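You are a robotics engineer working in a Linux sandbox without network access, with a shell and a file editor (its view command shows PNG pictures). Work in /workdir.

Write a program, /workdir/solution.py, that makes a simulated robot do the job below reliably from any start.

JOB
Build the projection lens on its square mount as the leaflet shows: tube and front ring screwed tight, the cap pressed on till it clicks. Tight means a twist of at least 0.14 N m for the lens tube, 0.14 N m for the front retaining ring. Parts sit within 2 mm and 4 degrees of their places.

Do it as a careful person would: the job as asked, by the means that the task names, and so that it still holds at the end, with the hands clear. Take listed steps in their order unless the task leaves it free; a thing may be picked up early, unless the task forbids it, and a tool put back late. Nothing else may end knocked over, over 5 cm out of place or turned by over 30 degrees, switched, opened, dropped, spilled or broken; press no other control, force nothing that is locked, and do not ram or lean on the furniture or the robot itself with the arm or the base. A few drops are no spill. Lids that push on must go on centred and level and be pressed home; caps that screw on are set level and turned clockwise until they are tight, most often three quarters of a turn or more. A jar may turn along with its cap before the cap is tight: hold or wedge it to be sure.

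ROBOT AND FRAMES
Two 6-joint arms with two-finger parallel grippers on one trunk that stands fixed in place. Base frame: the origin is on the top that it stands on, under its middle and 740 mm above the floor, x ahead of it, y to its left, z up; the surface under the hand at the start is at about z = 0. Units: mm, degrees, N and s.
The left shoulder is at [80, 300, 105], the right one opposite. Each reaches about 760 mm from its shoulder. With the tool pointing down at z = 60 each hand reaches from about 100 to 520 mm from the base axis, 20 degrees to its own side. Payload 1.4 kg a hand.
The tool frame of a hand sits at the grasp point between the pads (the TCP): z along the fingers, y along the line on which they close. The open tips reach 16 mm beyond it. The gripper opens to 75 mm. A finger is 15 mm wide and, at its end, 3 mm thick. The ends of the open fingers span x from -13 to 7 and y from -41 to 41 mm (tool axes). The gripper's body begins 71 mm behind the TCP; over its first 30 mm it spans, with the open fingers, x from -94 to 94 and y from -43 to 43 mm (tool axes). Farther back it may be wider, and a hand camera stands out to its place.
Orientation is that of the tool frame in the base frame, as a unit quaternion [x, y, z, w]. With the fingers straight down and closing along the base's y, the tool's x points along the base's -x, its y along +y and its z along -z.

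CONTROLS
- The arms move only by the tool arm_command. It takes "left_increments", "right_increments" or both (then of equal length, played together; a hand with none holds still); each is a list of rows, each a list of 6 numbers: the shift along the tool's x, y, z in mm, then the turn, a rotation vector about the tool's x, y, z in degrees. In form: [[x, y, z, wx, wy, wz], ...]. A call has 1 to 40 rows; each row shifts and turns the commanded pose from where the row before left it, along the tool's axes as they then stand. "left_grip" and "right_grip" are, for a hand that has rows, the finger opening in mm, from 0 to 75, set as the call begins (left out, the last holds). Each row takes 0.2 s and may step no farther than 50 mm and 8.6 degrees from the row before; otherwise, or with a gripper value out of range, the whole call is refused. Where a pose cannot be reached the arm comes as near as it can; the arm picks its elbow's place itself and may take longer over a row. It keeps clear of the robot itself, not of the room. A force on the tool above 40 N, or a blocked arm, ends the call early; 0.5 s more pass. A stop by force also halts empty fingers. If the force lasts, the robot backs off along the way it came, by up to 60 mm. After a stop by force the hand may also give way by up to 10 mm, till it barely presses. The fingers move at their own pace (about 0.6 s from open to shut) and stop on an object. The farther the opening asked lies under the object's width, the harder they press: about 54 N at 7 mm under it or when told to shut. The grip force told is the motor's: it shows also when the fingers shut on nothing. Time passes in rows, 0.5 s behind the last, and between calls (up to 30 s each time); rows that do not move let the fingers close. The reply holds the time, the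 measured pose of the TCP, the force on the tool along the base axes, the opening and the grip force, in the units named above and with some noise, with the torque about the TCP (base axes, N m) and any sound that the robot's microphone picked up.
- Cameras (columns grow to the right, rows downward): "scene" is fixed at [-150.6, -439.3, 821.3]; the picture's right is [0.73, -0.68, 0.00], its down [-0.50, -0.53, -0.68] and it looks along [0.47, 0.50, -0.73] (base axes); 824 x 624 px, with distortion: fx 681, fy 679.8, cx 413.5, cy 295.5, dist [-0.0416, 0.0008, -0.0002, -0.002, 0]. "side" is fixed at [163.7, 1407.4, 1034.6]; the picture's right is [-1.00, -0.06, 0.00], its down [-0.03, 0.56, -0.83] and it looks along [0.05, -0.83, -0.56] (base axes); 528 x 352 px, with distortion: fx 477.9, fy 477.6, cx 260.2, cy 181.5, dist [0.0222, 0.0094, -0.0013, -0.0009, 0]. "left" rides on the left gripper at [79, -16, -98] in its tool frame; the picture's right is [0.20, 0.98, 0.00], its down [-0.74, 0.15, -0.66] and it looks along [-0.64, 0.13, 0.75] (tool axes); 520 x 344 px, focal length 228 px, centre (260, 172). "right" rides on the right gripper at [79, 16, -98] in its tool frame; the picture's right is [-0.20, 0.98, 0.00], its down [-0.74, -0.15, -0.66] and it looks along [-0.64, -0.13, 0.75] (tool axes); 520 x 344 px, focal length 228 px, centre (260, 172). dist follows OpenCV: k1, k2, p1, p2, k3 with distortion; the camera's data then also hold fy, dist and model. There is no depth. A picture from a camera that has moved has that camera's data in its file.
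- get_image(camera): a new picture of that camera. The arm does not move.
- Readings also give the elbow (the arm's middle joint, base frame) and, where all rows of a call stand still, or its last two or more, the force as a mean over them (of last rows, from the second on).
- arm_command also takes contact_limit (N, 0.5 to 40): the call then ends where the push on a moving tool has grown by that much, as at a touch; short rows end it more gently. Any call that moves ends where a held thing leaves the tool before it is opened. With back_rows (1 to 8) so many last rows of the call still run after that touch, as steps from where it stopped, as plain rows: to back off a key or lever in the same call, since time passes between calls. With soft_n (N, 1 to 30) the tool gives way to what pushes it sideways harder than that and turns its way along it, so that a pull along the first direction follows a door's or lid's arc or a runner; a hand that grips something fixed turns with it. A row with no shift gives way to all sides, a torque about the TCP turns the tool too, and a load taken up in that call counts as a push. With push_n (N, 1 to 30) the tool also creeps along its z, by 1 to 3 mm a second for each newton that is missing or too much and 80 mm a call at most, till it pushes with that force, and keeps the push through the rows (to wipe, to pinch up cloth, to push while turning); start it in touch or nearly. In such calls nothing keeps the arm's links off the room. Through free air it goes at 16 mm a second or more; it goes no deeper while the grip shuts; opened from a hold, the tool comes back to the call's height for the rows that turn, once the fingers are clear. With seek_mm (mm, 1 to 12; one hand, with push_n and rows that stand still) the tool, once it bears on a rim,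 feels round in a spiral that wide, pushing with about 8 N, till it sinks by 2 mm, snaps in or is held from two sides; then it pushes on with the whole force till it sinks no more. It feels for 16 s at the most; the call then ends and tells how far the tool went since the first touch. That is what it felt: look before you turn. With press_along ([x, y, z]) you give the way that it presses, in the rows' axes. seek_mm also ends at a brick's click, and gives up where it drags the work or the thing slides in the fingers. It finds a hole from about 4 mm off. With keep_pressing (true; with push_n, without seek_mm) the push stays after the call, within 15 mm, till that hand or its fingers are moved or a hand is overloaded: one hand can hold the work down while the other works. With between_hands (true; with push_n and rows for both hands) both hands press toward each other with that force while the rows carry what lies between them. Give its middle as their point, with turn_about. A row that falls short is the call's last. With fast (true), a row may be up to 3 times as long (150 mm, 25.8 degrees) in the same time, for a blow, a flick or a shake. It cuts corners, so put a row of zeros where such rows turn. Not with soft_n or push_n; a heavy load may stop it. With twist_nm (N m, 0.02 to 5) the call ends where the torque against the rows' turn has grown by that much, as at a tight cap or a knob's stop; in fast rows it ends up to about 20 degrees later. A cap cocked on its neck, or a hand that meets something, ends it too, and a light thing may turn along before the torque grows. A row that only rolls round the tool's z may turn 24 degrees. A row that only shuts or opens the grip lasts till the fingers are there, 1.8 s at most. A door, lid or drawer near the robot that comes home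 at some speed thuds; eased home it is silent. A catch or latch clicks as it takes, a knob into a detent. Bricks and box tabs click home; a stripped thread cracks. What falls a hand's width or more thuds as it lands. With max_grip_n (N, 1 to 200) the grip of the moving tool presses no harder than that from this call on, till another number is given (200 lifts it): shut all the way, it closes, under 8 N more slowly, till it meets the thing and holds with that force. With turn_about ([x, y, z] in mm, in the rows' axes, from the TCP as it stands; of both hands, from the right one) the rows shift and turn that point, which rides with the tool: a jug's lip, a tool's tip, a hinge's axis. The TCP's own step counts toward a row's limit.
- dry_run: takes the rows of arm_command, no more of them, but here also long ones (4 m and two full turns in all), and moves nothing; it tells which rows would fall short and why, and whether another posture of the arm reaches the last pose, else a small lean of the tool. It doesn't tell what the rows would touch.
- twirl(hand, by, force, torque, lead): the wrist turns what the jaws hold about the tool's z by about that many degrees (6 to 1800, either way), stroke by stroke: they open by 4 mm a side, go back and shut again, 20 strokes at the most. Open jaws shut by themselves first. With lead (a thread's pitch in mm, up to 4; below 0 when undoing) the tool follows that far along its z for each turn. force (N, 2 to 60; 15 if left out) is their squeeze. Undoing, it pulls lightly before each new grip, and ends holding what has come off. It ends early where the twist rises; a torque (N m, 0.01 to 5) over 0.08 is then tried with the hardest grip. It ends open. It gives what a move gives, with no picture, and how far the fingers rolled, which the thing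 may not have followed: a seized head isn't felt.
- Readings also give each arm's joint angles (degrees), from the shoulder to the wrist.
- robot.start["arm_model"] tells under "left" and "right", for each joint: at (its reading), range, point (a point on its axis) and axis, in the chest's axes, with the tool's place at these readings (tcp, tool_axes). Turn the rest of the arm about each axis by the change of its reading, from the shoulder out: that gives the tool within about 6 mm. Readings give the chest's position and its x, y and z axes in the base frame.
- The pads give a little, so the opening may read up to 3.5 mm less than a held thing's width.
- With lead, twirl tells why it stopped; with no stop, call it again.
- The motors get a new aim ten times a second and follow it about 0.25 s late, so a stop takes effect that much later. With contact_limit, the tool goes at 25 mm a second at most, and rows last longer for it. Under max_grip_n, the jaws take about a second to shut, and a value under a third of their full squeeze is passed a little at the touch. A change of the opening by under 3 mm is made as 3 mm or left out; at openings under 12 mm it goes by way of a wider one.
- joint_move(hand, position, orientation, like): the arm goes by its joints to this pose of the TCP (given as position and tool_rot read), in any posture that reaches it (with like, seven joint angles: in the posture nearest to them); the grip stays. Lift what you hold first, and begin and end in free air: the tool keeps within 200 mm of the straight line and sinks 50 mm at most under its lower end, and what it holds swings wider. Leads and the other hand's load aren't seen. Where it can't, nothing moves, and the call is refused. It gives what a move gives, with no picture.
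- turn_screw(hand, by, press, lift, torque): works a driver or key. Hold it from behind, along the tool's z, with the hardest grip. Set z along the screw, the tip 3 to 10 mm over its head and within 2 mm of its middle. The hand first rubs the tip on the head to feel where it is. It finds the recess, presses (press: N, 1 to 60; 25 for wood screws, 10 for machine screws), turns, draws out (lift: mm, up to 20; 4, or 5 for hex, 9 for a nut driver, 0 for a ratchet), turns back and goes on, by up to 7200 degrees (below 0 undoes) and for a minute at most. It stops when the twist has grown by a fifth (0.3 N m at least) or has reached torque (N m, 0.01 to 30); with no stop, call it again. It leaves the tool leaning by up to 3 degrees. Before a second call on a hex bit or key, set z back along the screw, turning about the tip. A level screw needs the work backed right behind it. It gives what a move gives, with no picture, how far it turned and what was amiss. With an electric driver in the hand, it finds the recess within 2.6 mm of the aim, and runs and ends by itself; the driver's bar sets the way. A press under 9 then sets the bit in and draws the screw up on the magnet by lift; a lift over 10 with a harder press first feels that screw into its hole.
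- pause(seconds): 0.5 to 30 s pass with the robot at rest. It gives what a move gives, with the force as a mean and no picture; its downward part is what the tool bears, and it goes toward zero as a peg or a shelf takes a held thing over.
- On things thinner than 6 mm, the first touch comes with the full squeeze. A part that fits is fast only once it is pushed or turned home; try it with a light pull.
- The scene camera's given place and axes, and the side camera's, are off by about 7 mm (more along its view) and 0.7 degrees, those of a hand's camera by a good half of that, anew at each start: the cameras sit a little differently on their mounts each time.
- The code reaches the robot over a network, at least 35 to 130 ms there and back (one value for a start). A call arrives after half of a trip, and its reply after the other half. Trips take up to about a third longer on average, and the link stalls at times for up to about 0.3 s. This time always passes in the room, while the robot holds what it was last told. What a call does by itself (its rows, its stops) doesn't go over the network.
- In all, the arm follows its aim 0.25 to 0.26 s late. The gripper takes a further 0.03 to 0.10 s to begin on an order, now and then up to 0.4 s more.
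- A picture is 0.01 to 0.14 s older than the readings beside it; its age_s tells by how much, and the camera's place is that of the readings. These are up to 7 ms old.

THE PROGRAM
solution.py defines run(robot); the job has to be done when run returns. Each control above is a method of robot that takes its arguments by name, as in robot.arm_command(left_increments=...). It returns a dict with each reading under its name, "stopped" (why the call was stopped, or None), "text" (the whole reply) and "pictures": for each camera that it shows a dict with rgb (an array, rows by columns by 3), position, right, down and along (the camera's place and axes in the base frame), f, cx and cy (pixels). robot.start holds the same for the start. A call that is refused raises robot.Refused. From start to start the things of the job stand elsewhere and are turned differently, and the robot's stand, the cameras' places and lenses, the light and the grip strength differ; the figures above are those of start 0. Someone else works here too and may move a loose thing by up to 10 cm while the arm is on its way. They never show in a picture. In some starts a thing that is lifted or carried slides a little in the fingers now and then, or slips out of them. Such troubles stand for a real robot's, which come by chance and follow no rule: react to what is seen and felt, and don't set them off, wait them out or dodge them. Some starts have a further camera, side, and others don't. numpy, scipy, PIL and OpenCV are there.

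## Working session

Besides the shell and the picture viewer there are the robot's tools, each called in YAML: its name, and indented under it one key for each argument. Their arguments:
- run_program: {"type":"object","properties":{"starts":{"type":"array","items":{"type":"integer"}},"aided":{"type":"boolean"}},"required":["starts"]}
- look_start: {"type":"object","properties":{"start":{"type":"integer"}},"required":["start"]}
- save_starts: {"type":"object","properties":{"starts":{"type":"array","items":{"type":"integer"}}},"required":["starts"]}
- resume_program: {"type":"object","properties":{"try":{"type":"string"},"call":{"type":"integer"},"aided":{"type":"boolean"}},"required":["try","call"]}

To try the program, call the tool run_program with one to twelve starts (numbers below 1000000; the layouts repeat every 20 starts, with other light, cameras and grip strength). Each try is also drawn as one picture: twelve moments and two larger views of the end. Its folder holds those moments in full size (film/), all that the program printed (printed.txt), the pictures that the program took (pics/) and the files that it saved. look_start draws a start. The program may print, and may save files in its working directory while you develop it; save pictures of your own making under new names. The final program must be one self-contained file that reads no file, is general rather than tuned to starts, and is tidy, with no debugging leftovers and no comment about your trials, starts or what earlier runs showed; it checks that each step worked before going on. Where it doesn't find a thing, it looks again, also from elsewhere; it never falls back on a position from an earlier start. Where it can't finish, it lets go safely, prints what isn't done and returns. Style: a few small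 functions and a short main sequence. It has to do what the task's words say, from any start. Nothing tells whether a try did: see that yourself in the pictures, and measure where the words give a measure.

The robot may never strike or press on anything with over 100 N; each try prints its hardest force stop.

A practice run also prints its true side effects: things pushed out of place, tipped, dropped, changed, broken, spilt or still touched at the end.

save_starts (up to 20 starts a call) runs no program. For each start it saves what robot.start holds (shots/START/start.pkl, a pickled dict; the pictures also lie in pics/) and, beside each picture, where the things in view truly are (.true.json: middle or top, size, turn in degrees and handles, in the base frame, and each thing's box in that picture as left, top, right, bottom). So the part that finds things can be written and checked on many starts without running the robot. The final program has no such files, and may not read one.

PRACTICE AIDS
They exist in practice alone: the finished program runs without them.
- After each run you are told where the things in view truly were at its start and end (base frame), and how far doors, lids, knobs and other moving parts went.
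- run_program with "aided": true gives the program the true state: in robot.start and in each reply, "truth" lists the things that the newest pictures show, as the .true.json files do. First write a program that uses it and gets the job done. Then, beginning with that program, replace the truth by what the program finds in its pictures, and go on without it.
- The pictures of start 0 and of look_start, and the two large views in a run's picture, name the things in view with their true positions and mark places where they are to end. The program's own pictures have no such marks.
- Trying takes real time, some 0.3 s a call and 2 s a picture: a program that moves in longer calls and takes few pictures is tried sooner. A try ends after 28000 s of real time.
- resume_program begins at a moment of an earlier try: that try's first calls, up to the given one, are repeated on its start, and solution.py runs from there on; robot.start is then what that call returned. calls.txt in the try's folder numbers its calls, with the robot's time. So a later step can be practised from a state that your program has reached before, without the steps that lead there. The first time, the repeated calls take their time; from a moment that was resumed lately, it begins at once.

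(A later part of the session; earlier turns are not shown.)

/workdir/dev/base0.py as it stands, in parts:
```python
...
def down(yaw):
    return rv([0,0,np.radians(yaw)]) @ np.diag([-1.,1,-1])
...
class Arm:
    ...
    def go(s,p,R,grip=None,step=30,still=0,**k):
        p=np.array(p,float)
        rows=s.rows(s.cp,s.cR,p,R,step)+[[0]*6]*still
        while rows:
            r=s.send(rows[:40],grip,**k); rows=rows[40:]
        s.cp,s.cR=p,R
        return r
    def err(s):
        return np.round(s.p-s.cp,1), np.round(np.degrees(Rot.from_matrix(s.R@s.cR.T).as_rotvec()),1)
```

```bash
cd /workdir; ls -R runs/003_start0 | head -30; cut -c1-400 runs/003_start0/printed.txt | head -120; head -5 runs/003_start0/calls.txt
```

```text
runs/003_start0:
calls.txt
film
film.png
pics
printed.txt
solution.py

runs/003_start0/film:
00_0s.png
01_6s.png
02_11s.png
03_17s.png
04_22s.png
05_28s.png
06_28s.png
07_33s.png
08_39s.png
09_44s.png
10_50s.png
11_52s.png

runs/003_start0/pics:
000_left.json
000_left.png
000_right.json
000_right.png
000_scene.json
000_scene.png
000_side.json
/workdir/runs/003_start0 True 3.13.15 (main, Aug  5 2026, 12:25:43) [GCC 15.3.0] 2
['Refused', 'start']
dict_keys(['stopped', 'text', 't', 'left_position', 'left_tool_rot', 'left_force', 'left_torque', 'left_width', 'left_grasp_force', 'left_joint angles', 'left_elbow', 'right_position', 'right_tool_rot', 'right_force', 'right_torque', 'right_width', 'right_grasp_force', 'right_joint angles', 'right_elbow', 'chest position', 'chest axes', 'truth', 'pictures', 'arm_model'])
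t: 0.8
left_position: [396.3, 294.3, 113.9]
left_tool_rot: [-0.001, 1.0, -0.004, -0.01]
left_force: [1.3, 0.0, 0.3]
left_mean force: [-0.04, 0.15, 0.1]
left_torque: [0.01, -0.01, -0.02]
left_width: 75.1
left_grasp_force: 0.1
left_joint angles: [0.6, 25.3, 0.0, 76.3, 79.5, 89.5, 0.7]
left_elbow: [192.8, 298.9, 344.1]
right_position: [395.2, -295.7, 121.2]
right_tool_rot: [0.002, 1.0, 0.003, -0.019]
right_force: [0.5, -0.5, -0.8]
right_mean force: [-0.16, 0.16, 0.14]
right_torque: [-0.02, -0.04, -0.01]
right_width: 75.1
right_grasp_force: 0.1
right_joint angles: [0.5, 26.3, 0.0, 73.4, 82.5, 89.7, 0.7]
right_elbow: [197.1, -299.0, 341.8]
left joints allow a turn about the tool's z of: [120.0, -120.0]
chest position: [-0.0, 0.1, 105.1]
chest axes: [[1.0, 0.0, 0.0], [0.0, 1.0, 0.0], [0.0, 0.0, 1.0]]
dict_keys(['stopped', 'text', 't', 'left_position', 'left_tool_rot', 'left_force', 'left_mean force', 'left_torque', 'left_width', 'left_grasp_force', 'left_joint angles', 'left_elbow', 'right_position', 'right_tool_rot', 'right_force', 'right_mean force', 'right_torque', 'right_width', 'right_grasp_force', 'right_joint angles', 'right_elbow', "left joints allow a turn about the tool's z of", 'che
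1.6 [396.3, 294.3, 113.9] [-0.001, 1.0, -0.004, -0.01]
2.4 [396.3, 294.3, 113.9] [-0.001, 1.0, -0.004, -0.01]
3.2 [396.3, 294.3, 113.9] [-0.001, 1.0, -0.004, -0.01]
x 4.0 [396.3, 294.5, 113.9] [-0.001, 1.0, -0.004, -0.01] [2.4, -0.2, 0.3]
x 4.7 [396.2, 294.2, 113.9] [-0.001, 1.0, -0.004, -0.01] [3.9, 0.3, 1.8]
x 5.5 [393.8, 294.5, 111.9] [-0.001, 1.0, -0.004, -0.014] [6.9, 0.1, 2.3]
x 6.3 [392.9, 295.3, 111.4] [-0.002, 1.0, -0.004, -0.015] [9.8, -1.0, 3.6]
x 7.1 [391.8, 294.8, 111.0] [-0.001, 1.0, -0.004, -0.016] [4.8, 0.1, 0.6]
x 7.9 [390.6, 294.5, 111.3] [-0.001, 1.0, -0.004, -0.017] [5.0, 0.5, 0.8]
x 8.7 [389.7, 294.6, 111.5] [-0.001, 1.0, -0.004, -0.017] [4.8, -0.4, 1.7]
x 9.5 [388.6, 294.0, 111.0] [0.0, 1.0, -0.004, -0.018] [2.5, -0.7, -0.1]
x 10.3 [387.9, 294.8, 111.2] [-0.001, 1.0, -0.004, -0.017] [4.6, -0.6, 1.1]
x 11.1 [386.5, 294.6, 111.4] [-0.001, 1.0, -0.004, -0.017] [5.3, -0.1, 2.3]
x 11.9 [385.9, 294.9, 111.6] [-0.001, 1.0, -0.004, -0.017] [5.9, -0.5, 2.2]
x 12.7 [385.9, 294.8, 111.6] [-0.001, 1.0, -0.004, -0.017] [4.5, 0.1, 0.6]
-x 13.5 [385.9, 294.8, 111.6] [-0.001, 1.0, -0.004, -0.017] [5.2, 0.0, 2.5]
-x 14.3 [386.3, 295.0, 111.4] [-0.001, 1.0, -0.004, -0.016] [4.7, -1.0, 1.3]
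-x 15.1 [386.2, 294.7, 111.4] [-0.001, 1.0, -0.004, -0.017] [1.9, 0.1, -0.6]
-x 15.9 [386.3, 295.0, 111.4] [-0.001, 1.0, -0.004, -0.017] [-0.4, -1.0, 0.0]
-x 16.6 [386.3, 294.8, 111.5] [-0.001, 1.0, -0.004, -0.017] [-1.4, -0.3, -0.3]
-x 17.4 [386.4, 295.0, 111.6] [-0.001, 1.0, -0.004, -0.016] [-2.6, -0.3, -2.3]
-x 18.2 [388.4, 294.8, 113.5] [-0.001, 1.0, -0.004, -0.012] [-5.7, 0.1, -2.9]
-x 19.0 [391.4, 294.7, 115.5] [-0.001, 1.0, -0.004, -0.006] [-0.9, 0.1, -0.4]
-x 19.8 [392.2, 294.6, 114.4] [-0.001, 1.0, -0.004, -0.008] [-6.0, -1.1, -2.6]
-x 20.6 [393.3, 294.9, 115.3] [-0.001, 1.0, -0.004, -0.007] [-5.1, 0.2, -2.0]
-x 21.4 [393.4, 294.7, 115.2] [-0.001, 1.0, -0.004, -0.007] [-5.6, 0.1, -2.1]
-x 22.2 [395.1, 294.8, 114.9] [-0.001, 1.0, -0.004, -0.006] [-4.5, 0.2, -2.0]
y 23.0 [395.2, 295.0, 114.9] [-0.001, 1.0, -0.004, -0.006] [-4.3, -0.6, -1.8]
y 23.8 [395.1, 295.3, 114.9] [-0.002, 1.0, -0.004, -0.006] [-3.8, -1.4, -1.2]
y 24.6 [395.2, 295.5, 114.9] [-0.002, 1.0, -0.004, -0.006] [-4.4, 0.0, -2.6]
y 25.4 [395.7, 296.2, 115.0] [-0.002, 1.0, -0.004, -0.006] [-4.5, -1.1, -1.0]
y 26.1 [395.7, 297.8, 115.0] [-0.003, 1.0, -0.004, -0.006] [-4.2, -0.1, -1.9]
y 26.9 [395.7, 297.8, 115.0] [-0.003, 1.0, -0.004, -0.006] [-4.2, -1.2, -1.7]
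y 27.7 [395.8, 299.6, 115.1] [-0.003, 1.0, -0.004, -0.006] [-3.8, -0.7, -1.6]
y 28.5 [395.8, 300.6, 115.1] [-0.003, 1.0, -0.004, -0.006] [-4.6, -0.5, -1.1]
-y 29.3 [395.9, 300.3, 115.1] [-0.003, 1.0, -0.004, -0.005] [-2.0, -1.2, -0.5]
-y 30.1 [395.9, 300.3, 115.1] [-0.003, 1.0, -0.004, -0.006] [-4.9, -0.4, -1.1]
-y 30.9 [395.8, 299.8, 115.1] [-0.002, 1.0, -0.004, -0.005] [-2.3, 0.3, -0.9]
-y 31.7 [395.9, 298.7, 115.0] [-0.001, 1.0, -0.004, -0.006] [-2.5, 0.1, -1.1]
-y 32.5 [395.9, 298.7, 115.0] [-0.001, 1.0, -0.004, -0.006] [-3.3, -0.2, -0.4]
-y 33.3 [395.9, 298.5, 115.0] [0.0, 1.0, -0.004, -0.006] [-2.9, -0.5, -1.1]
-y 34.1 [395.7, 298.0, 115.5] [0.0, 1.0, -0.004, -0.006] [-2.6, 0.3, -1.4]
-y 34.9 [396.0, 297.5, 115.4] [0.0, 1.0, -0.004, -0.006] [-3.1, -0.4, -1.6]
up 35.7 [395.2, 296.8, 116.1] [0.0, 1.0, -0.004, -0.008] [-4.2, 0.9, -2.6]
up 36.5 [395.5, 296.7, 119.3] [0.0, 1.0, -0.004, -0.006] [-4.9, 0.4, -2.0]
up 37.2 [396.0, 296.6, 121.2] [0.0, 1.0, -0.004, -0.006] [-7.4, -0.4, -3.1]
up 38.0 [395.6, 296.6, 122.4] [0.0, 1.0, -0.004, -0.007] [-8.1, 0.4, -3.8]
up 38.8 [395.5, 297.0, 123.9] [0.0, 1.0, -0.004, -0.007] [-4.7, -0.5, -1.7]
up 39.6 [395.8, 296.6, 126.5] [0.0, 1.0, -0.004, -0.006] [-4.0, 0.7, -2.0]
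up 40.4 [395.4, 296.4, 129.2] [0.0, 1.0, -0.004, -0.006] [-5.0, 0.8, -2.8]
up 41.2 [395.3, 296.8, 131.0] [0.0, 1.0, -0.004, -0.007] [-5.8, 0.4, -3.5]
up 42.0 [396.3, 296.5, 132.9] [0.0, 1.0, -0.004, -0.005] [-5.1, 0.8, -1.9]
up 42.8 [396.1, 297.3, 134.7] [0.0, 1.0, -0.004, -0.005] [-9.0, 0.0, -4.9]
dn 43.6 [396.9, 296.5, 135.6] [0.0, 1.0, -0.004, -0.003] [1.8, -0.1, 2.4]
dn 44.4 [396.5, 296.3, 133.2] [0.0, 1.0, -0.004, -0.005] [2.3, 0.7, 2.8]
dn 45.2 [396.6, 296.5, 132.7] [0.0, 1.0, -0.004, -0.005] [1.8, 0.5, 2.0]
dn 46.0 [396.1, 296.5, 129.5] [0.0, 1.0, -0.004, -0.007] [1.9, 0.3, 1.0]
dn 46.8 [396.3, 296.5, 126.7] [0.0, 1.0, -0.004, -0.007] [2.1, 0.6, 1.6]
dn 47.5 [396.4, 296.3, 125.1] [0.0, 1.0, -0.004, -0.007] [-1.3, 0.9, 0.3]
dn 48.3 [396.7, 296.4, 123.5] [0.0, 1.0, -0.004, -0.006] [2.1, 0.8, 1.8]
dn 49.1 [396.9, 296.3, 121.8] [0.0, 1.0, -0.005, -0.007] [1.2, 0.6, 1.9]
dn 49.9 [396.6, 296.2, 119.0] [0.0, 1.0, -0.005, -0.008] [3.0, 0.0, 3.1]
dn 50.7 [396.6, 296.0, 116.9] [0.0, 1.0, -0.005, -0.007] [1.8, 0.0, 1.6]
dict_keys(['stopped', 'text', 'taken', 'truth', 'pictures']) taken
{'stopped': None, 'text': 'left hand would fall short: row 1 (row 1: joint 4 at its end (1 is at the shoulder); short by 145.0 mm and 0.0 degrees; no clear posture reaches the last pose from here; it does with the tool turned by [0.0, -30.0, 0.0] degrees about the base axes)', 'left hand would fall short': 'row 1 (row 1: joint 4 at its end (1 is at the shoulder); short by 145.0 mm and 0.0 degrees;
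t: 52.5
left_position: [396.6, 295.9, 116.8]
left_tool_rot: [0.0, 1.0, -0.005, -0.008]
left_force: [1.6, 0.4, 1.2]
left_mean force: [1.64, 0.6, 1.38]
left_torque: [0.0, 0.05, -0.05]
left_width: 75.1
left_grasp_force: 0.1
left_joint angles: [0.4, 25.2, 0.0, 75.7, 80.0, 89.5, 0.3]
left_elbow: [192.1, 298.9, 344.0]
right_position: [395.2, -295.8, 121.2]
right_tool_rot: [0.003, 1.0, 0.003, -0.019]
right_force: [0.1, -0.5, 1.0]
right_mean force: [0.09, -0.2, -0.04]
right_torque: [0.01, 0.02, 0.0]
right_width: 75.1
right_grasp_force: 0.1
right_joint angles: [0.5, 26.3, 0.0, 73.4, 82.5, 89.7, 0.7]
right_elbow: [197.1, -299.0, 341.8]
chest position: [-0.0, 0.1, 105.1]
chest axes: [[1.0, 0.0, 0.0], [0.0, 1.0, 0.0], [0.0, 0.0, 1.0]]
1 0.8 s arm_command
2 1.6 s arm_command
3 2.4 s arm_command
4 3.2 s arm_command
5 4.0 s arm_command
```

```bash
cd /workdir; cat > dev/kin.py <<'EOF'
import numpy as np, pickle
from scipy.spatial.transform import Rotation as Rot
def rv(v): return Rot.from_rotvec(v).as_matrix()
class Kin:
    def __init__(s,start,side):
        m=start['arm_model'][side]; k=[0,1,3,4,5,6]; s.k=k
        s.q0=np.radians(m['at'])[k]; s.lim=np.radians(m['range'])[k]
        s.pt=np.array(m['point'])[k]+start['chest position']; ax=np.array(m['axis'])[k]; s.ax=ax/np.linalg.norm(ax,axis=1)[:,None]
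        s.tcp=np.array(m['tcp'])+start['chest position']; s.R0=Rot.from_matrix(np.array(m['tool_axes']).T).as_matrix()
    def fk(s,q,full=False):
        R=np.eye(3);t=np.zeros(3);A=[];P=[];Ts=[]
        for i in range(6):
            A.append(R@s.ax[i]);P.append(R@s.pt[i]+t)
            r=rv(s.ax[i]*(q[i]-s.q0[i])); t=t+R@(s.pt[i]-r@s.pt[i]); R=R@r; Ts.append((R,t))
        p=R@s.tcp+t; R=R@s.R0
        A=np.array(A);P=np.array(P)
        J=np.vstack([np.cross(A,p-P).T,A.T])
        return (p,R,J,A,P,Ts) if full else (p,R,J)
    def ik(s,p,R,q=None):
        if q is None:
            q=s.q0.copy()
        q=q.copy()
        for i in range(60):
            a,b,J=s.fk(q)
            e=np.r_[p-a,200*Rot.from_matrix(R@b.T).as_rotvec()]
            if np.linalg.norm(e)<0.05: break
            J=J*np.array([1,1,1,200,200,200])[:,None]
            d=np.linalg.solve(J.T@J+25*np.eye(6),J.T@e); d*=min(1,0.4/np.abs(d).max())
            q=np.clip(q+d,s.lim[:,0],s.lim[:,1])
        return q,np.linalg.norm(e)
EOF
python3 - <<'EOF'
import sys; sys.path.insert(0,'dev')
from kin import *; from base0 import down
s=pickle.load(open('shots/0/start.pkl','rb'))
K=Kin(s,'left')
print(K.fk(K.q0)[:2])
for z in (20,60,100,140,180):
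  for yaw in (0,60,90,110):
    ok=[]
    for r in range(40,560,10):
        q,e=K.ik(np.array([60+r,300,z]),down(yaw))
        if e<0.5: ok.append(r)
    print(z,yaw,ok[0],ok[-1],len(ok), np.round(np.degrees(K.ik(np.array([60+ok[-1],300,z]),down(yaw))[0])))
EOF
cat > solution.py <<'EOF'
import sys; sys.path.insert(0,'/workdir/dev')
from base0 import *
def run(robot):
    T={t['name']:np.array(t['centre']) for t in robot.start['truth']}
    L,R=Arm(robot,'left'),Arm(robot,'right')
    data=[]
    def snap(A,tag):
        r=robot.get_image(camera=A.side)
        data.append(dict(tag=tag,side=A.side,pic=r['pictures'][A.side],r={k:v for k,v in A.r.items() if k not in('pictures','truth')},cp=A.cp,cR=A.cR))
        print(len(data),tag,A.err(),A.q,A.F)
    def visit(A,p,yaw,z,tag,back=0,pitch=0,grip=None):
        Rr=down(yaw)@rv([0,np.radians(pitch),0])
        A.go(np.array([p[0],p[1],z])+down(yaw)[:,0]*back,Rr,grip=grip,still=2); snap(A,tag)
    m=T['square lens mount']
    for n in ['orange dust cap','ribbed grip ring','gold lens cell','red lens cell','blue lens cell']:
        p=T[n]; yaw=np.degrees(np.arctan2(p[1]-300,p[0]-60))
        visit(L,p,yaw,100,n); visit(L,p,yaw,58,n,back=-30); visit(L,p,yaw,58,n); L.go([p[0],p[1],100],down(yaw))
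    for yaw in (-45,-90,0,-120,30):
        for z in (60,100,140):
            visit(L,m,yaw,z,'mount',back=-15)
    visit(L,m,-45,60,'mount',back=-30)
    for g in (75,55,49,34,20,0):
        visit(L,m,-45,100,'grip%d'%g,grip=g)
    L.go([300,300,140],down(0),grip=75)
    for n in ['lens tube','spacer ring','front retaining ring','aperture stop']:
        p=T[n]; yaw=np.degrees(np.arctan2(p[1]+300,p[0]-60))
        h=25 if n=='lens tube' else 0
        visit(R,p,yaw,100+h,n); visit(R,p,yaw,58+h,n,back=-30); visit(R,p,yaw,58+h,n)
        if h:
            visit(R,p,yaw+80,58+h,n,back=-10);visit(R,p,yaw,120,n);visit(R,p,yaw-80,58+h,n,back=-10)
        R.go([p[0],p[1],100],down(yaw))
    pickle.dump(dict(data=data,truth=robot.start['truth'],start={k:v for k,v in robot.start.items()}),open('data.pkl','wb'))
EOF
```

```text
(array([396.2, 294.9, 114. ]), array([[-0.99981717, -0.00222955, -0.01899095],
       [-0.00207089,  0.99996283, -0.00836992],
       [ 0.0190089 , -0.00832906, -0.99978462]]))
20 0 40 460 43 [ 0. 62. 34. 84. 90.  0.]
20 60 40 480 45 [-4. 62. 35. 83. 90. 56.]
20 90 40 500 47 [-5. 61. 36. 83. 90. 85.]
20 110 40 520 49 [ -5.  64.  30.  85.  90. 105.]
60 0 40 440 41 [ 0. 55. 39. 86. 90.  0.]
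60 60 40 460 43 [-5. 54. 40. 86. 90. 55.]
60 90 40 480 45 [-5. 54. 41. 85. 90. 85.]
60 110 40 500 47 [ -5.  56.  37.  87.  90. 105.]
100 0 40 410 38 [ 0. 45. 48. 87. 90.  0.]
100 60 50 430 39 [-5. 45. 48. 87. 90. 55.]
100 90 70 450 39 [-6. 44. 49. 87. 90. 84.]
100 110 80 460 39 [ -5.  42.  52.  85.  90. 105.]
140 0 90 360 28 [ 0. 31. 61. 87. 90.  0.]
140 60 100 380 29 [-5. 31. 61. 87. 90. 55.]
140 90 120 400 29 [-6. 31. 62. 87. 90. 84.]
140 110 140 420 29 [ -6.  32.  60.  88.  90. 104.]
180 0 210 240 4 [ 0.  4. 88. 88. 90.  0.]
180 60 230 260 4 [-8.  4. 88. 88. 90. 52.]
180 90 250 280 4 [-9.  4. 88. 88. 90. 81.]
180 110 260 290 4 [ -9.   2.  90.  88.  90. 101.]
```

run_program:
  starts: [0]
  aided: true

```text
start 0: the program ran to its end; ended at 110 s after 114 calls; force stops 0; side effects: none; picture: runs/004_start0/film.png
truly, at the start (base frame, mm): blue lens cell middle [406.0, 75.0, 8.0], turned -148.0 degrees; spacer ring middle [382.0, -163.0, 8.0], turned -123.0 degrees; gold lens cell middle [208.0, 210.0, 9.0], turned -142.0 degrees; aperture stop middle [314.0, -61.0, 7.0], turned 142.0 degrees; red lens cell middle [251.0, 42.0, 7.0], turned -166.0 degrees; ribbed grip ring middle [210.0, 370.0, 13.0], turned 163.0 degrees; lens tube middle [393.0, -332.0, 23.0], turned 89.0 degrees; front retaining ring middle [380.0, -57.0, 10.0], turned -85.0 degrees; orange dust cap middle [392.0, 311.0, 6.0], turned 161.0 degrees; square lens mount middle [330.0, 40.0, 16.0], turned -90.0 degrees; dust blower middle [665.0, -310.0, 66.0], turned -90.0 degrees; sealed lens paper pack middle [660.0, 430.0, 23.0], turned -85.0 degrees; lens leaflet middle [627.0, 60.0, 133.0], turned -97.0 degrees
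truly, at the end (base frame, mm): blue lens cell middle [406.0, 75.0, 8.0], turned -148.0 degrees; spacer ring middle [382.0, -163.0, 8.0], turned -123.0 degrees; gold lens cell middle [208.0, 210.0, 9.0], turned -142.0 degrees; aperture stop middle [314.0, -61.0, 7.0], turned 142.0 degrees; red lens cell middle [251.0, 42.0, 7.0], turned -166.0 degrees; ribbed grip ring middle [210.0, 370.0, 13.0], turned 163.0 degrees; lens tube middle [393.0, -332.0, 23.0], turned 89.0 degrees; front retaining ring middle [380.0, -57.0, 10.0], turned -85.0 degrees; orange dust cap middle [392.0, 311.0, 6.0], turned 161.0 degrees; square lens mount middle [330.0, 40.0, 16.0], turned -90.0 degrees; lens leaflet middle [627.0, 60.0, 133.0], turned -97.0 degrees; sealed lens paper pack middle [660.0, 430.0, 23.0], turned -85.0 degrees; dust blower middle [665.0, -310.0, 66.0], turned -90.0 degrees
70.6 75.2 90.  -0.9] [ 4.6 -3.1  1.3]
33 grip55 (array([  0.5,   1.9, -19.1]), array([0. , 0.1, 0.4])) [43.8 33.6  0.  71.1 75.4 90.  -0.9] [ 1.4 -0.9  0.8]
34 grip49 (array([  0.3,   1.5, -19.1]), array([0. , 0. , 0.3])) [43.8 33.6  0.  71.1 75.4 90.  -0.8] [ 2.9 -3.1  0.6]
35 grip34 (array([  0.3,   1.5, -19.1]), array([0. , 0. , 0.3])) [43.8 33.5  0.  71.1 75.4 90.  -0.9] [ 2.9 -2.6  0.3]
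36 grip20 (array([  0.2,   1.5, -19. ]), array([0. , 0. , 0.3])) [43.8 33.5  0.  71.1 75.4 90.  -0.9] [ 3.9 -2.8  0.4]
37 grip0 (array([  0.1,   1.5, -19. ]), array([0. , 0. , 0.3])) [43.8 33.5  0.  71.1 75.4 90.  -0.9] [ 3.2 -3.   0.8]
38 lens tube (array([ 0.2,  1. , -3.4]), array([0.3, 1. , 0.1])) [-5.4 24.8  0.  75.1 81.  89.8  0. ] [5.2 0.2 1.2]
39 lens tube (array([-4.6,  1.5,  2.1]), array([0.3, 0.7, 0.1])) [-5.4 30.7  0.  74.7 75.4 89.8  0. ] [-4.7  1.1 -1.2]
40 lens tube (array([ 0.4,  1.4, -1.3]), array([0.3, 0.6, 0.2])) [-5.3 24.6  0.  84.4 71.5 89.8  0. ] [ 0.5 -0.7  0. ]
41 lens tube (array([ 0.5, -1.5, -2. ]), array([ 0.1,  0.8, -0.6])) [  2.9  18.2   0.   93.5  69.1  89.8 -71. ] [ 4.2 -0.1  1.5]
42 lens tube (array([-0.5,  0.8,  0.5]), array([-0. , -0.3,  0.9])) [-5.3 23.4  0.  77.2 79.1 90.  -0.7] [-4.8  1.1 -1.6]
43 lens tube (array([-0.1,  0.7, -2.8]), array([0.2, 0.9, 0.8])) [-14.1  18.2   0.   93.8  69.   90.   70.6] [ 4.5 -0.9  1.1]
44 spacer ring (array([-1.1, -0.1,  1. ]), array([ 0.4, -0.3,  0.3])) [23.  26.8  0.  76.8 76.  89.8 -0.2] [-4.3 -3.4 -2.6]
45 spacer ring (array([-4.9, -1.2,  1.2]), array([-0. ,  0.6,  0.1])) [23.1 34.5  0.  74.5 71.4 89.8 -0.1] [-4.8 -2.9 -1. ]
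46 spacer ring (array([ 0.8,  0.8, -3.9]), array([-0.2,  0.8,  0.1])) [23.  29.4  0.  83.8 67.6 89.8 -0.2] [6.6 2.5 1.8]
47 front retaining ring (array([-0.8,  0.6,  1.5]), array([ 0.3, -0.3, -0. ])) [37.3 41.3  0.  53.6 84.6 89.9  0.1] [-3.  -2.8 -1. ]
48 front retaining ring (array([-4.2, -2. ,  3.3]), array([-0.1,  0.4, -0.1])) [37.3 49.9  0.  47.8 82.7 89.9  0.2] [-5.9 -4.1 -2.1]
49 front retaining ring (array([-0.6,  0.5, -4.6]), array([-0.4,  0.7, -0.1])) [37.3 42.1  0.  63.5 75.2 89.9  0.1] [5.6 4.  2.1]
50 aperture stop (array([ 2.6, -0.2, -2.8]), array([-0.5,  0.7, -0.2])) [43.  28.5  0.  75.4 77.  89.9 -0.2] [4.9 3.4 1.2]
51 aperture stop (array([-2.7, -3.8,  0.1]), array([-0.5,  0.7, -0.2])) [43.1 34.7  0.  74.6 71.5 89.9  0. ] [-4.  -3.8 -0.5]
52 aperture stop (array([ 0.3, -1.9, -3.5]), array([-0.6,  0.8, -0.2])) [43.  28.9  0.  84.5 67.6 90.  -0.1] [4.5 3.1 0.9]
```

```bash
cd /workdir; cut -c1-200 runs/004_start0/printed.txt | head -34; cat > dev/mont.py <<'EOF'
import numpy as np, cv2
def mont(ims,cols,path,scale=1,labels=None):
    ims=[cv2.resize(i,None,fx=scale,fy=scale,interpolation=cv2.INTER_CUBIC if scale>1 else cv2.INTER_AREA) if scale!=1 else i.copy() for i in ims]
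    h=max(i.shape[0] for i in ims);w=max(i.shape[1] for i in ims)
    rows=(len(ims)+cols-1)//cols
    W=np.zeros((rows*h,cols*w,3),np.uint8)
    for k,i in enumerate(ims):
        i=np.ascontiguousarray(i)
        if labels: cv2.putText(i,str(labels[k]),(3,14),0,0.5,(255,255,0),1)
        W[k//cols*h:k//cols*h+i.shape[0],k%cols*w:k%cols*w+i.shape[1]]=i
    cv2.imwrite(path,W[...,::-1])
EOF
python3 - <<'EOF'
import sys,pickle; sys.path.insert(0,'dev')
from mont import *
D=pickle.load(open('runs/004_start0/data.pkl','rb'))['data']
idx=[1,4,7,10,13,15,30,36,38,40,44,47]
mont([D[i]['pic']['rgb'] for i in idx],3,'/tmp/a.png',1,[f"{i} {D[i]['tag']}" for i in idx])
EOF
```

```text
1 orange dust cap (array([ 0.1, -3.4, -3. ]), array([-0.4,  0.9,  0.2])) [-1.5 24.1  0.  81.8 75.  89.7  0.4] [ 5.7 -0.6  0.6]
2 orange dust cap (array([-6. , -3.2,  2.6]), array([-0.4,  0.6, -0.1])) [-1.6 30.   0.  81.3 69.2 89.7  0.3] [-4.2 -0.6 -1.2]
3 orange dust cap (array([-0.7, -2.7, -1.4]), array([-0.4,  0.7,  0.1])) [-1.6 24.8  0.  90.1 65.8 89.7  0.3] [4.8 1.  1. ]
4 ribbed grip ring (array([ 2.7,  0.7, -0.6]), array([ 0.2, -0.4,  0.2])) [-25.  -13.4   0.  122.1  70.8  90.    0.2] [ 3.6 -0.5  2.2]
5 ribbed grip ring (array([1.6, 1.2, 2.7]), array([ 0.3, -0.6,  0.2])) [-25.2  -5.4   0.  124.4  60.3  90.    0. ] [-0.3 -0.2  2.1]
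6 ribbed grip ring (array([ 3.4,  1.7, -0.4]), array([ 0.2, -0.5,  0.1])) [-2.510e+01 -1.140e+01  0.000e+00  1.302e+02  6.070e+01  9.000e+01
  1.000e-01] [ 3.  -0.2  1. ]
7 gold lens cell (array([-3.1,  2.2, -1. ]), array([0.1, 0.7, 0.5])) [ 30.9 -12.    0.  121.3  71.3  89.7   0. ] [-1.7  2.3 -1.4]
8 gold lens cell (array([ 0.6, -0.4,  3.1]), array([-0.4, -0.2,  0.3])) [ 3.110e+01 -3.700e+00  0.000e+00  1.228e+02  6.050e+01  8.970e+01
  1.000e-01] [0.4 0.5 1.8]
9 gold lens cell (array([ 3. , -2. ,  0.1]), array([-0.4, -0.1,  0.5])) [ 3.100e+01 -9.600e+00  0.000e+00  1.287e+02  6.050e+01  8.970e+01
  1.000e-01] [ 2.3 -0.8  1.1]
10 red lens cell (array([-1.7,  2.7,  0.1]), array([-0.5, -0.2,  0.7])) [53.3 19.5  0.  87.2 72.8 89.8  0.5] [-2.8  5.9 -1. ]
11 red lens cell (array([-3.6,  4.1,  0.5]), array([0.2, 0.3, 0.8])) [53.4 27.5  0.  85.5 67.3 89.8  0.5] [-3.2  4.6 -0.5]
12 red lens cell (array([ 0.3,  0. , -2.5]), array([0.4, 0.6, 0.5])) [53.3 22.6  0.  93.4 64.7 89.8  0.4] [ 3.6 -4.   1. ]
13 blue lens cell (array([-1.4, -1.3,  2.7]), array([-0.4, -0.6, -0.6])) [33.3 44.8  0.  47.2 87.2 90.  -0.2] [-7.1  3.8 -3.3]
14 blue lens cell (array([-4. ,  0.1,  4.3]), array([-0.2, -0.2, -0.4])) [33.3 53.9  0.  40.3 85.5 90.  -0.2] [-6.6  3.8 -1.8]
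15 blue lens cell (array([-1.6, -1. , -5.8]), array([ 0.4,  0.7, -0.4])) [33.3 45.1  0.  58.6 77.1 90.  -0.2] [ 5.9 -4.6  1.6]
16 mount (array([ 0.3,  2.7, -5.6]), array([0.4, 0.6, 0.4])) [43.7 38.2  0.  69.7 72.8 89.9 -0.8] [ 8.  -8.   1.4]
17 mount (array([-0.9,  3.7, -8.7]), array([0.6, 0.8, 0.5])) [43.7 38.1  0.  61.6 81.2 89.9 -0.8] [-0.1  0.  -1.2]
18 mount (array([ -0. ,   3.1, -17.7]), array([-0.3, -0.1,  0.5])) [43.7 38.2  0.  54.1 87.5 89.9 -0.8] [-2.   1.6 -0.7]
19 mount (array([ -0.5,   1.4, -21.2]), array([0.3, 0.3, 0.6])) [ 49.6  34.6   0.   79.   66.7  89.9 -39.7] [ 3.3 -4.3 -0.4]
20 mount (array([  0.4,   1.9, -24.9]), array([0.6, 0.6, 0.6])) [ 49.5  34.2   0.   71.5  75.1  89.9 -40. ] [-0.2  1.4 -1.6]
21 mount (array([  0.1,   2.1, -21.2]), array([0.2, 0.3, 0.5])) [ 49.5  34.2   0.   61.5  84.7  89.9 -40. ] [ 0.4  0.2 -1.8]
22 mount (array([ -2.5,   0.4, -20.2]), array([ 0.3,  0.6, -0.8])) [38.5 35.   0.  78.2 67.4 89.9 37.7] [ 3.9 -2.8  1.7]
23 mount (array([ -2.5,   1.1, -26.5]), array([ 0.5,  0.8, -0.7])) [38.4 34.4  0.  71.6 75.  89.9 37.7] [-0.3 -0.4 -2.1]
24 mount (array([ -2.1,   0.7, -21.2]), array([ 0.1,  0.3, -0.7])) [38.4 34.5  0.  61.1 84.7 89.9 37.8] [-2.3  1.1 -2.2]
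25 mount (array([  0.1,   2.4, -19.7]), array([0.3, 0.2, 0.8])) [ 52.   28.9   0.   87.6  63.8  90.  -67.2] [ 3.7 -3.7 -0.1]
26 mount (array([ -0.6,   3.8, -24.9]), array([0.4, 0.4, 0.7])) [ 52.   27.4   0.   81.9  71.2  90.  -67.3] [ 0.9 -0.3 -1.4]
27 mount (array([ -0.2,   3.8, -24. ]), array([0.4, 0.2, 0.7])) [ 52.   27.3   0.   72.7  80.5  90.  -67.4] [ 0.   0.7 -2.5]
28 mount (array([ -2. ,  -0.2, -19.1]), array([ 0.3,  0.6, -1. ])) [35.9 29.6  0.  86.5 64.5 90.  64.9] [ 3.2 -3.   0.6]
29 mount (array([ -2.6,   0.6, -23.9]), array([ 0.4,  0.7, -0.9])) [35.8 28.3  0.  80.3 72.1 90.  64.9] [-0.6 -0.4 -1.7]
30 mount (array([ -2.3,   0.9, -23. ]), array([ 0.3,  0.6, -0.9])) [35.8 28.1  0.  71.2 81.2 90.  64.9] [-0.6  0.7 -2. ]
31 mount (array([  0.4,   2.2, -10.1]), array([-0.5, -0.5,  0.4])) [43.7 40.9  0.  66.  72.4 90.  -0.7] [-1.8  3.   0.3]
```

View /tmp/a.png

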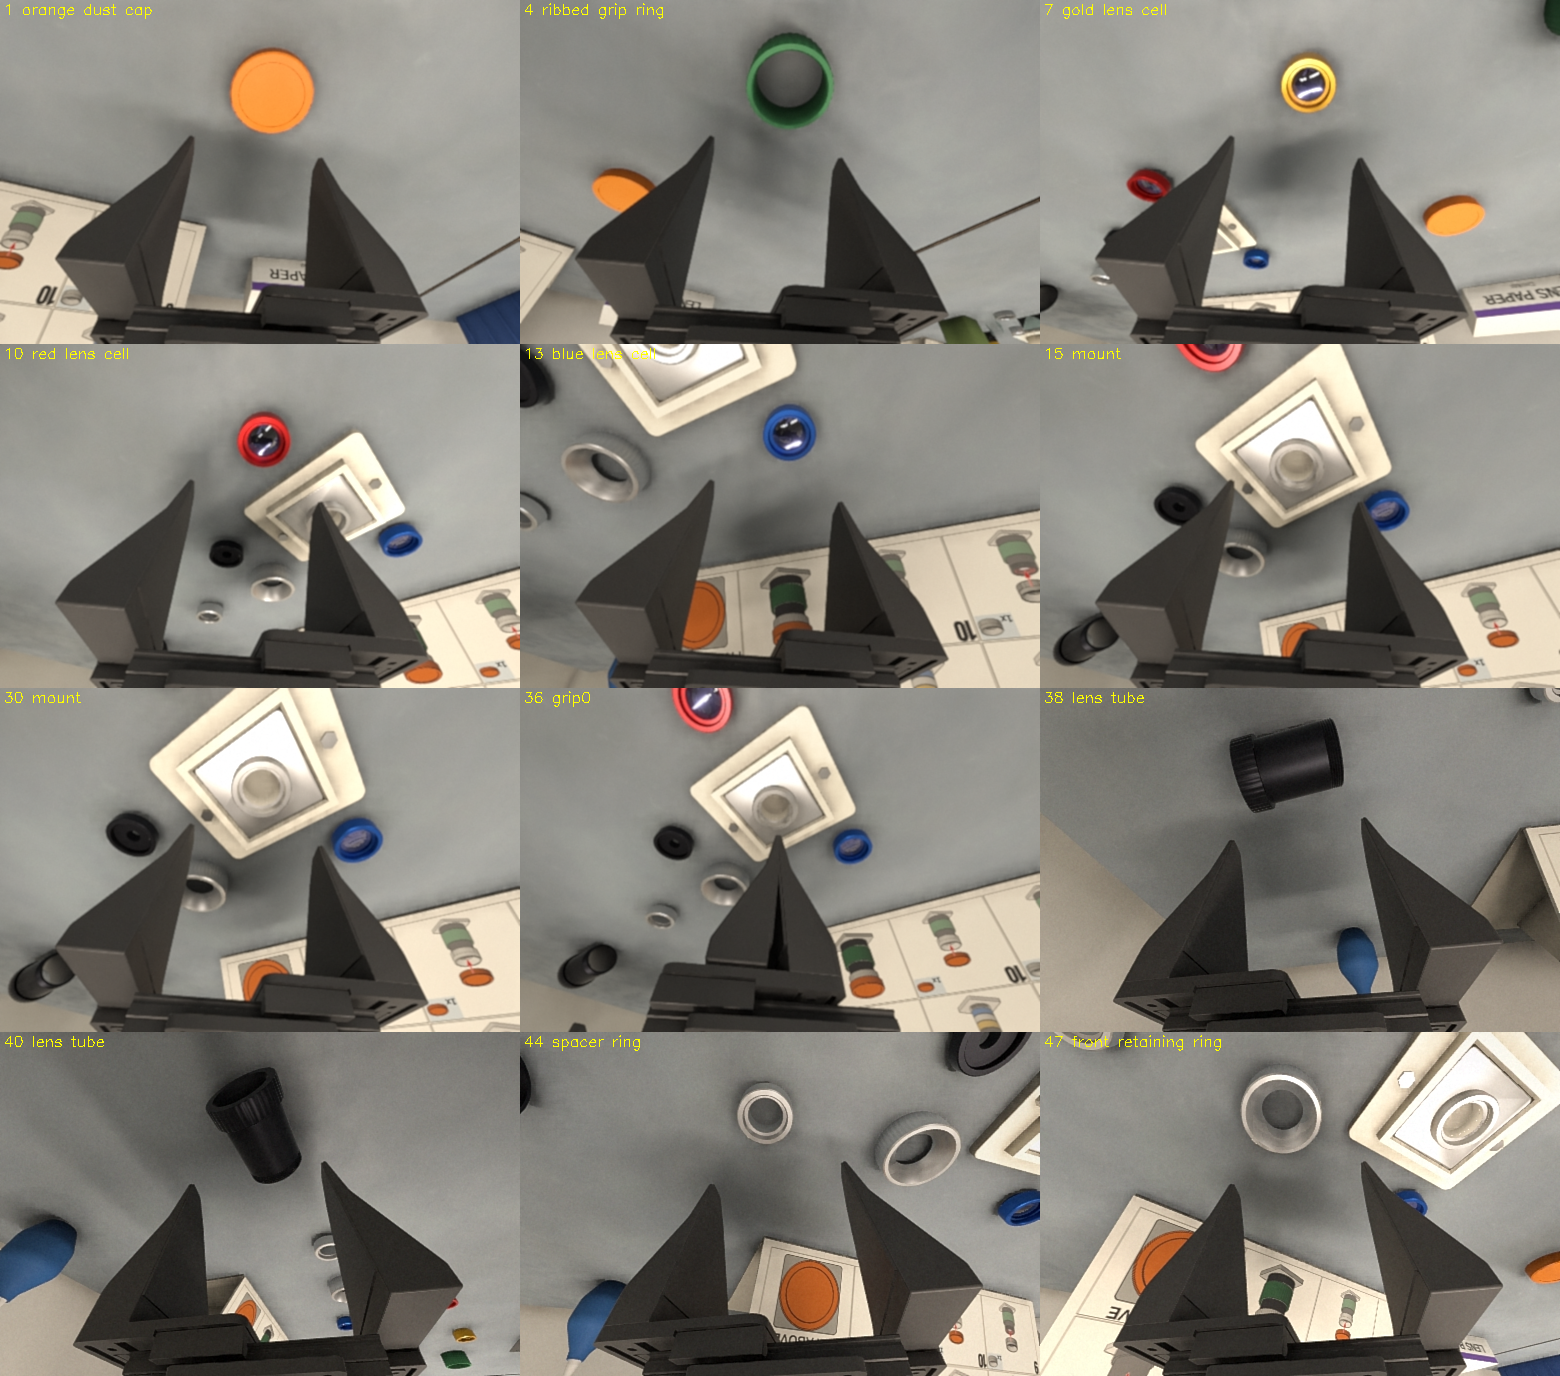

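```bash
cd /workdir; python3 - <<'EOF'
import sys,pickle; sys.path.insert(0,'dev')
from mont import *
P=pickle.load(open('runs/004_start0/data.pkl','rb'));D=P['data']
T={t['name']:np.array(t['centre']) for t in P['truth']}
def proj(c,p):
    d=p-c['position']; return np.array([c['cx']+c['f']*d@c['right']/(d@c['along']),c['cy']+c['f']*d@c['down']/(d@c['along'])])
L=[(2,'orange dust cap'),(5,'ribbed grip ring'),(8,'gold lens cell'),(11,'red lens cell'),(14,'blue lens cell'),(45,'spacer ring'),(48,'front retaining ring'),(51,'aperture stop'),(39,'lens tube'),(42,'lens tube'),(18,'square lens mount'),(47,'square lens mount')]
ims=[]
for i,n in L:
    c=D[i]['pic']; u=proj(c,T[n]); 
    im=cv2.getRectSubPix(c['rgb'],(130,130),tuple(u))
    if n in('lens tube','aperture stop'): im=(255*(im/255.)**0.5).astype(np.uint8)
    ims.append(im)
mont(ims,4,'/tmp/a.png',3.6,[n for i,n in L])
EOF
```

```text
(no output)
```

View /tmp/a.png

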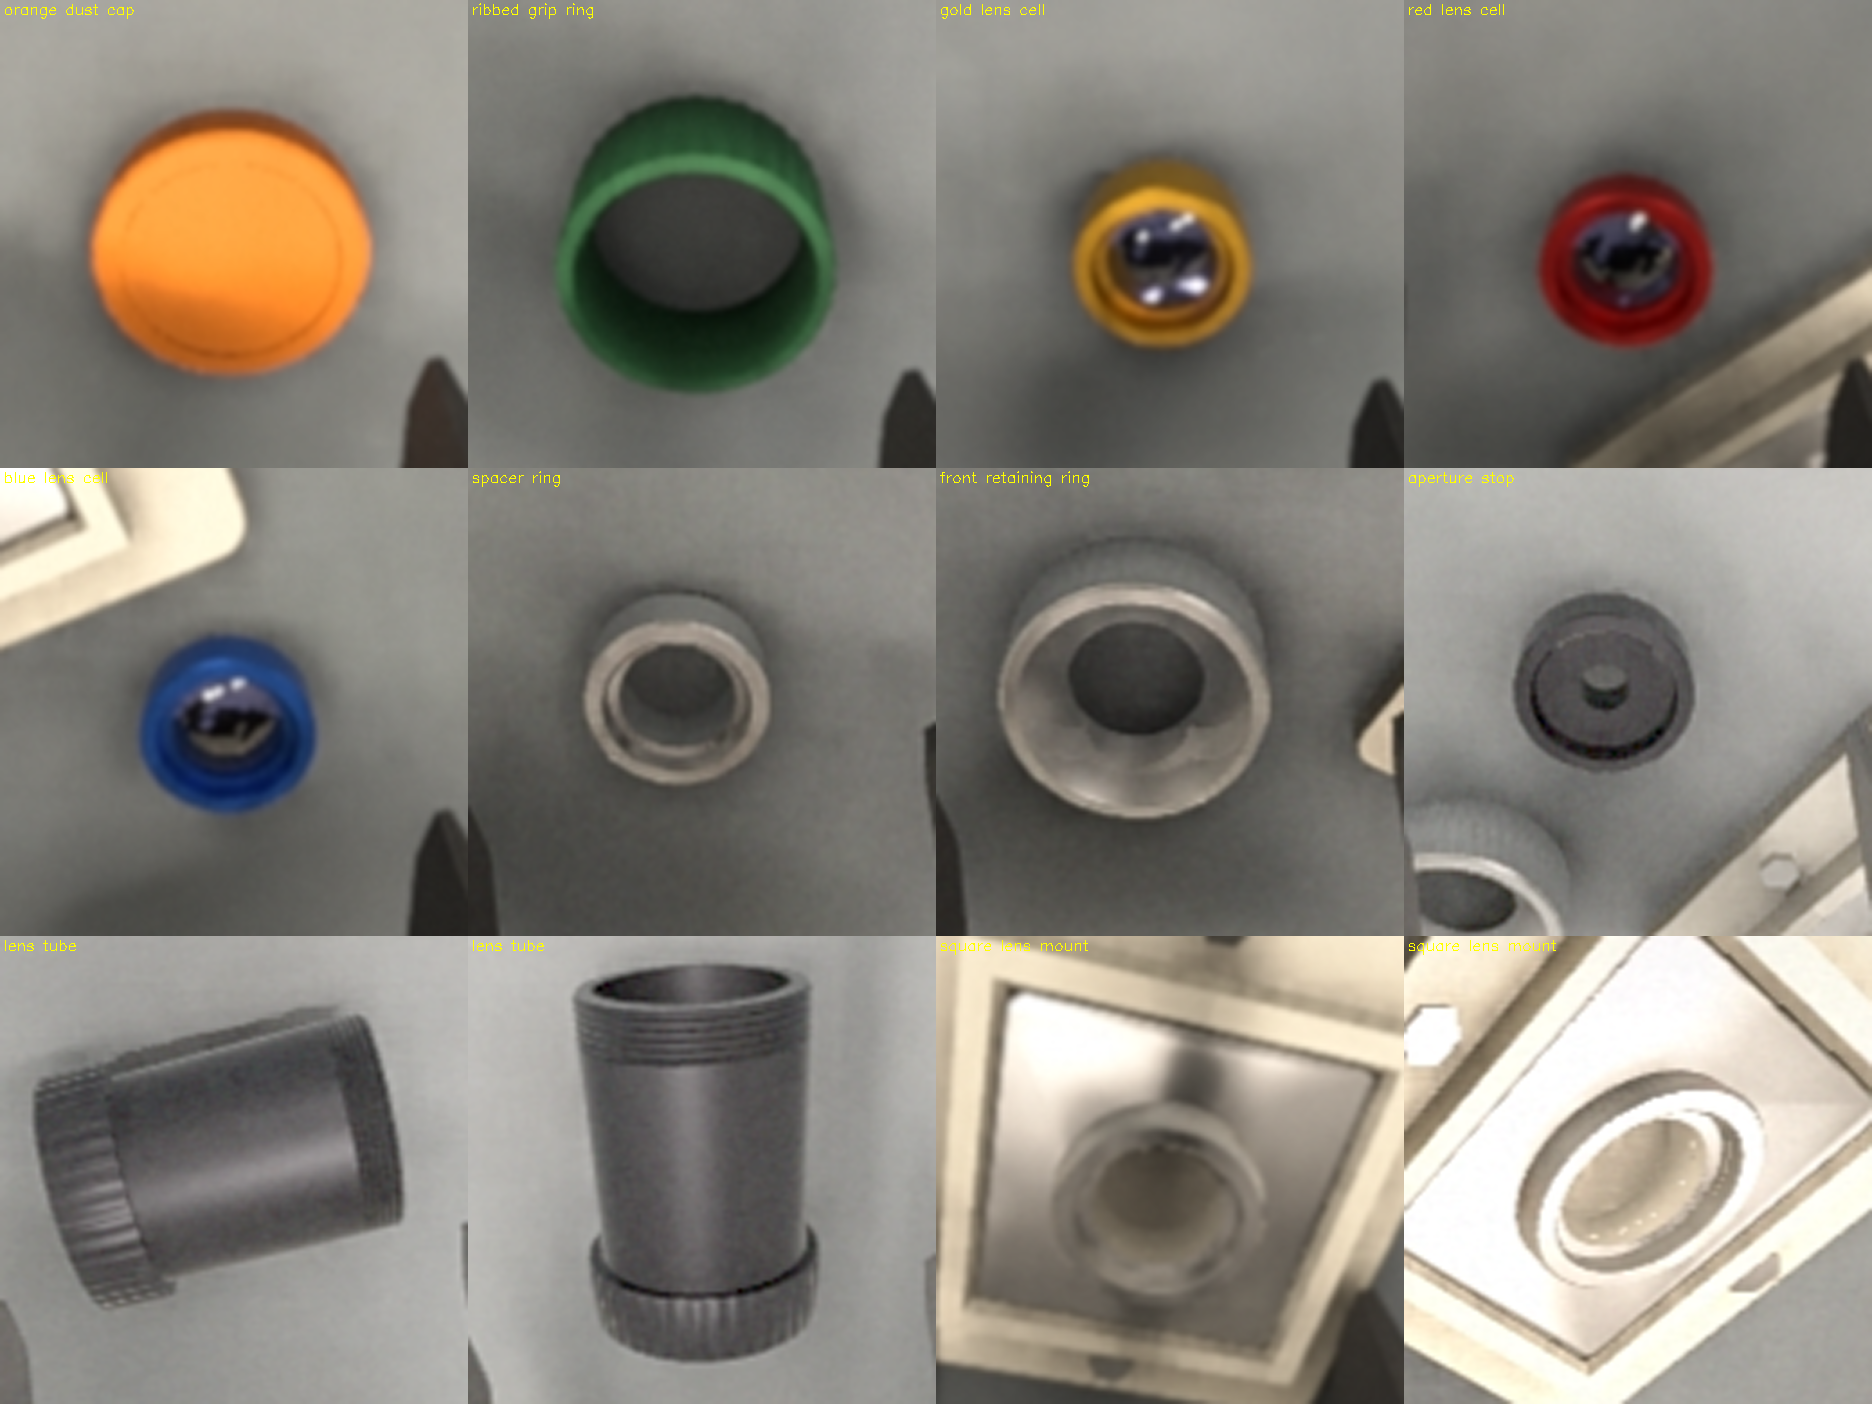

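```bash
cd /workdir; python3 - <<'EOF'
import sys,pickle,json; sys.path.insert(0,'dev')
from mont import *
def proj(c,p):
    d=p-c['position']; x=d@c['right']/(d@c['along']); y=d@c['down']/(d@c['along'])
    if 'dist' in c:
        k1,k2,p1,p2,k3=c['dist']; r=x*x+y*y; g=1+k1*r+k2*r*r
        x,y=x*g+2*p1*x*y+p2*(r+2*x*x),y*g+p1*(r+2*y*y)+2*p2*x*y
    return np.stack([c['cx']+c['f']*x,c['cy']+c.get('fy',c['f'])*y],-1)
P=pickle.load(open('runs/004_start0/data.pkl','rb'));D=P['data']
ims=[]
def rect(c,m,z):
    g=np.arange(-75,75,0.25); X,Y=np.meshgrid(g,g)
    u=proj(c,np.stack([m[0]-Y,m[1]-X,0*X+z],-1)).astype(np.float32)
    im=cv2.remap(c['rgb'],u[...,0],u[...,1],cv2.INTER_CUBIC)
    for k in range(0,600,40):
        im[k+20,::4]=(0,0,255); im[::4,k+20]=(0,0,255)
    return im
for i in (15,18,21): ims.append(rect(D[i]['pic'],[330,40],8))
for s in (6,8,1):
    S=pickle.load(open(f'shots/{s}/start.pkl','rb'))
    m=[x for x in json.load(open(f'shots/{s}/pics/000_scene.true.json'))['things'] if x['name']=='square lens mount'][0]['centre']
    ims.append(rect(S['pictures']['scene'],m,8))
mont(ims,3,'/tmp/a.png')
EOF
```

```text
(no output)
```

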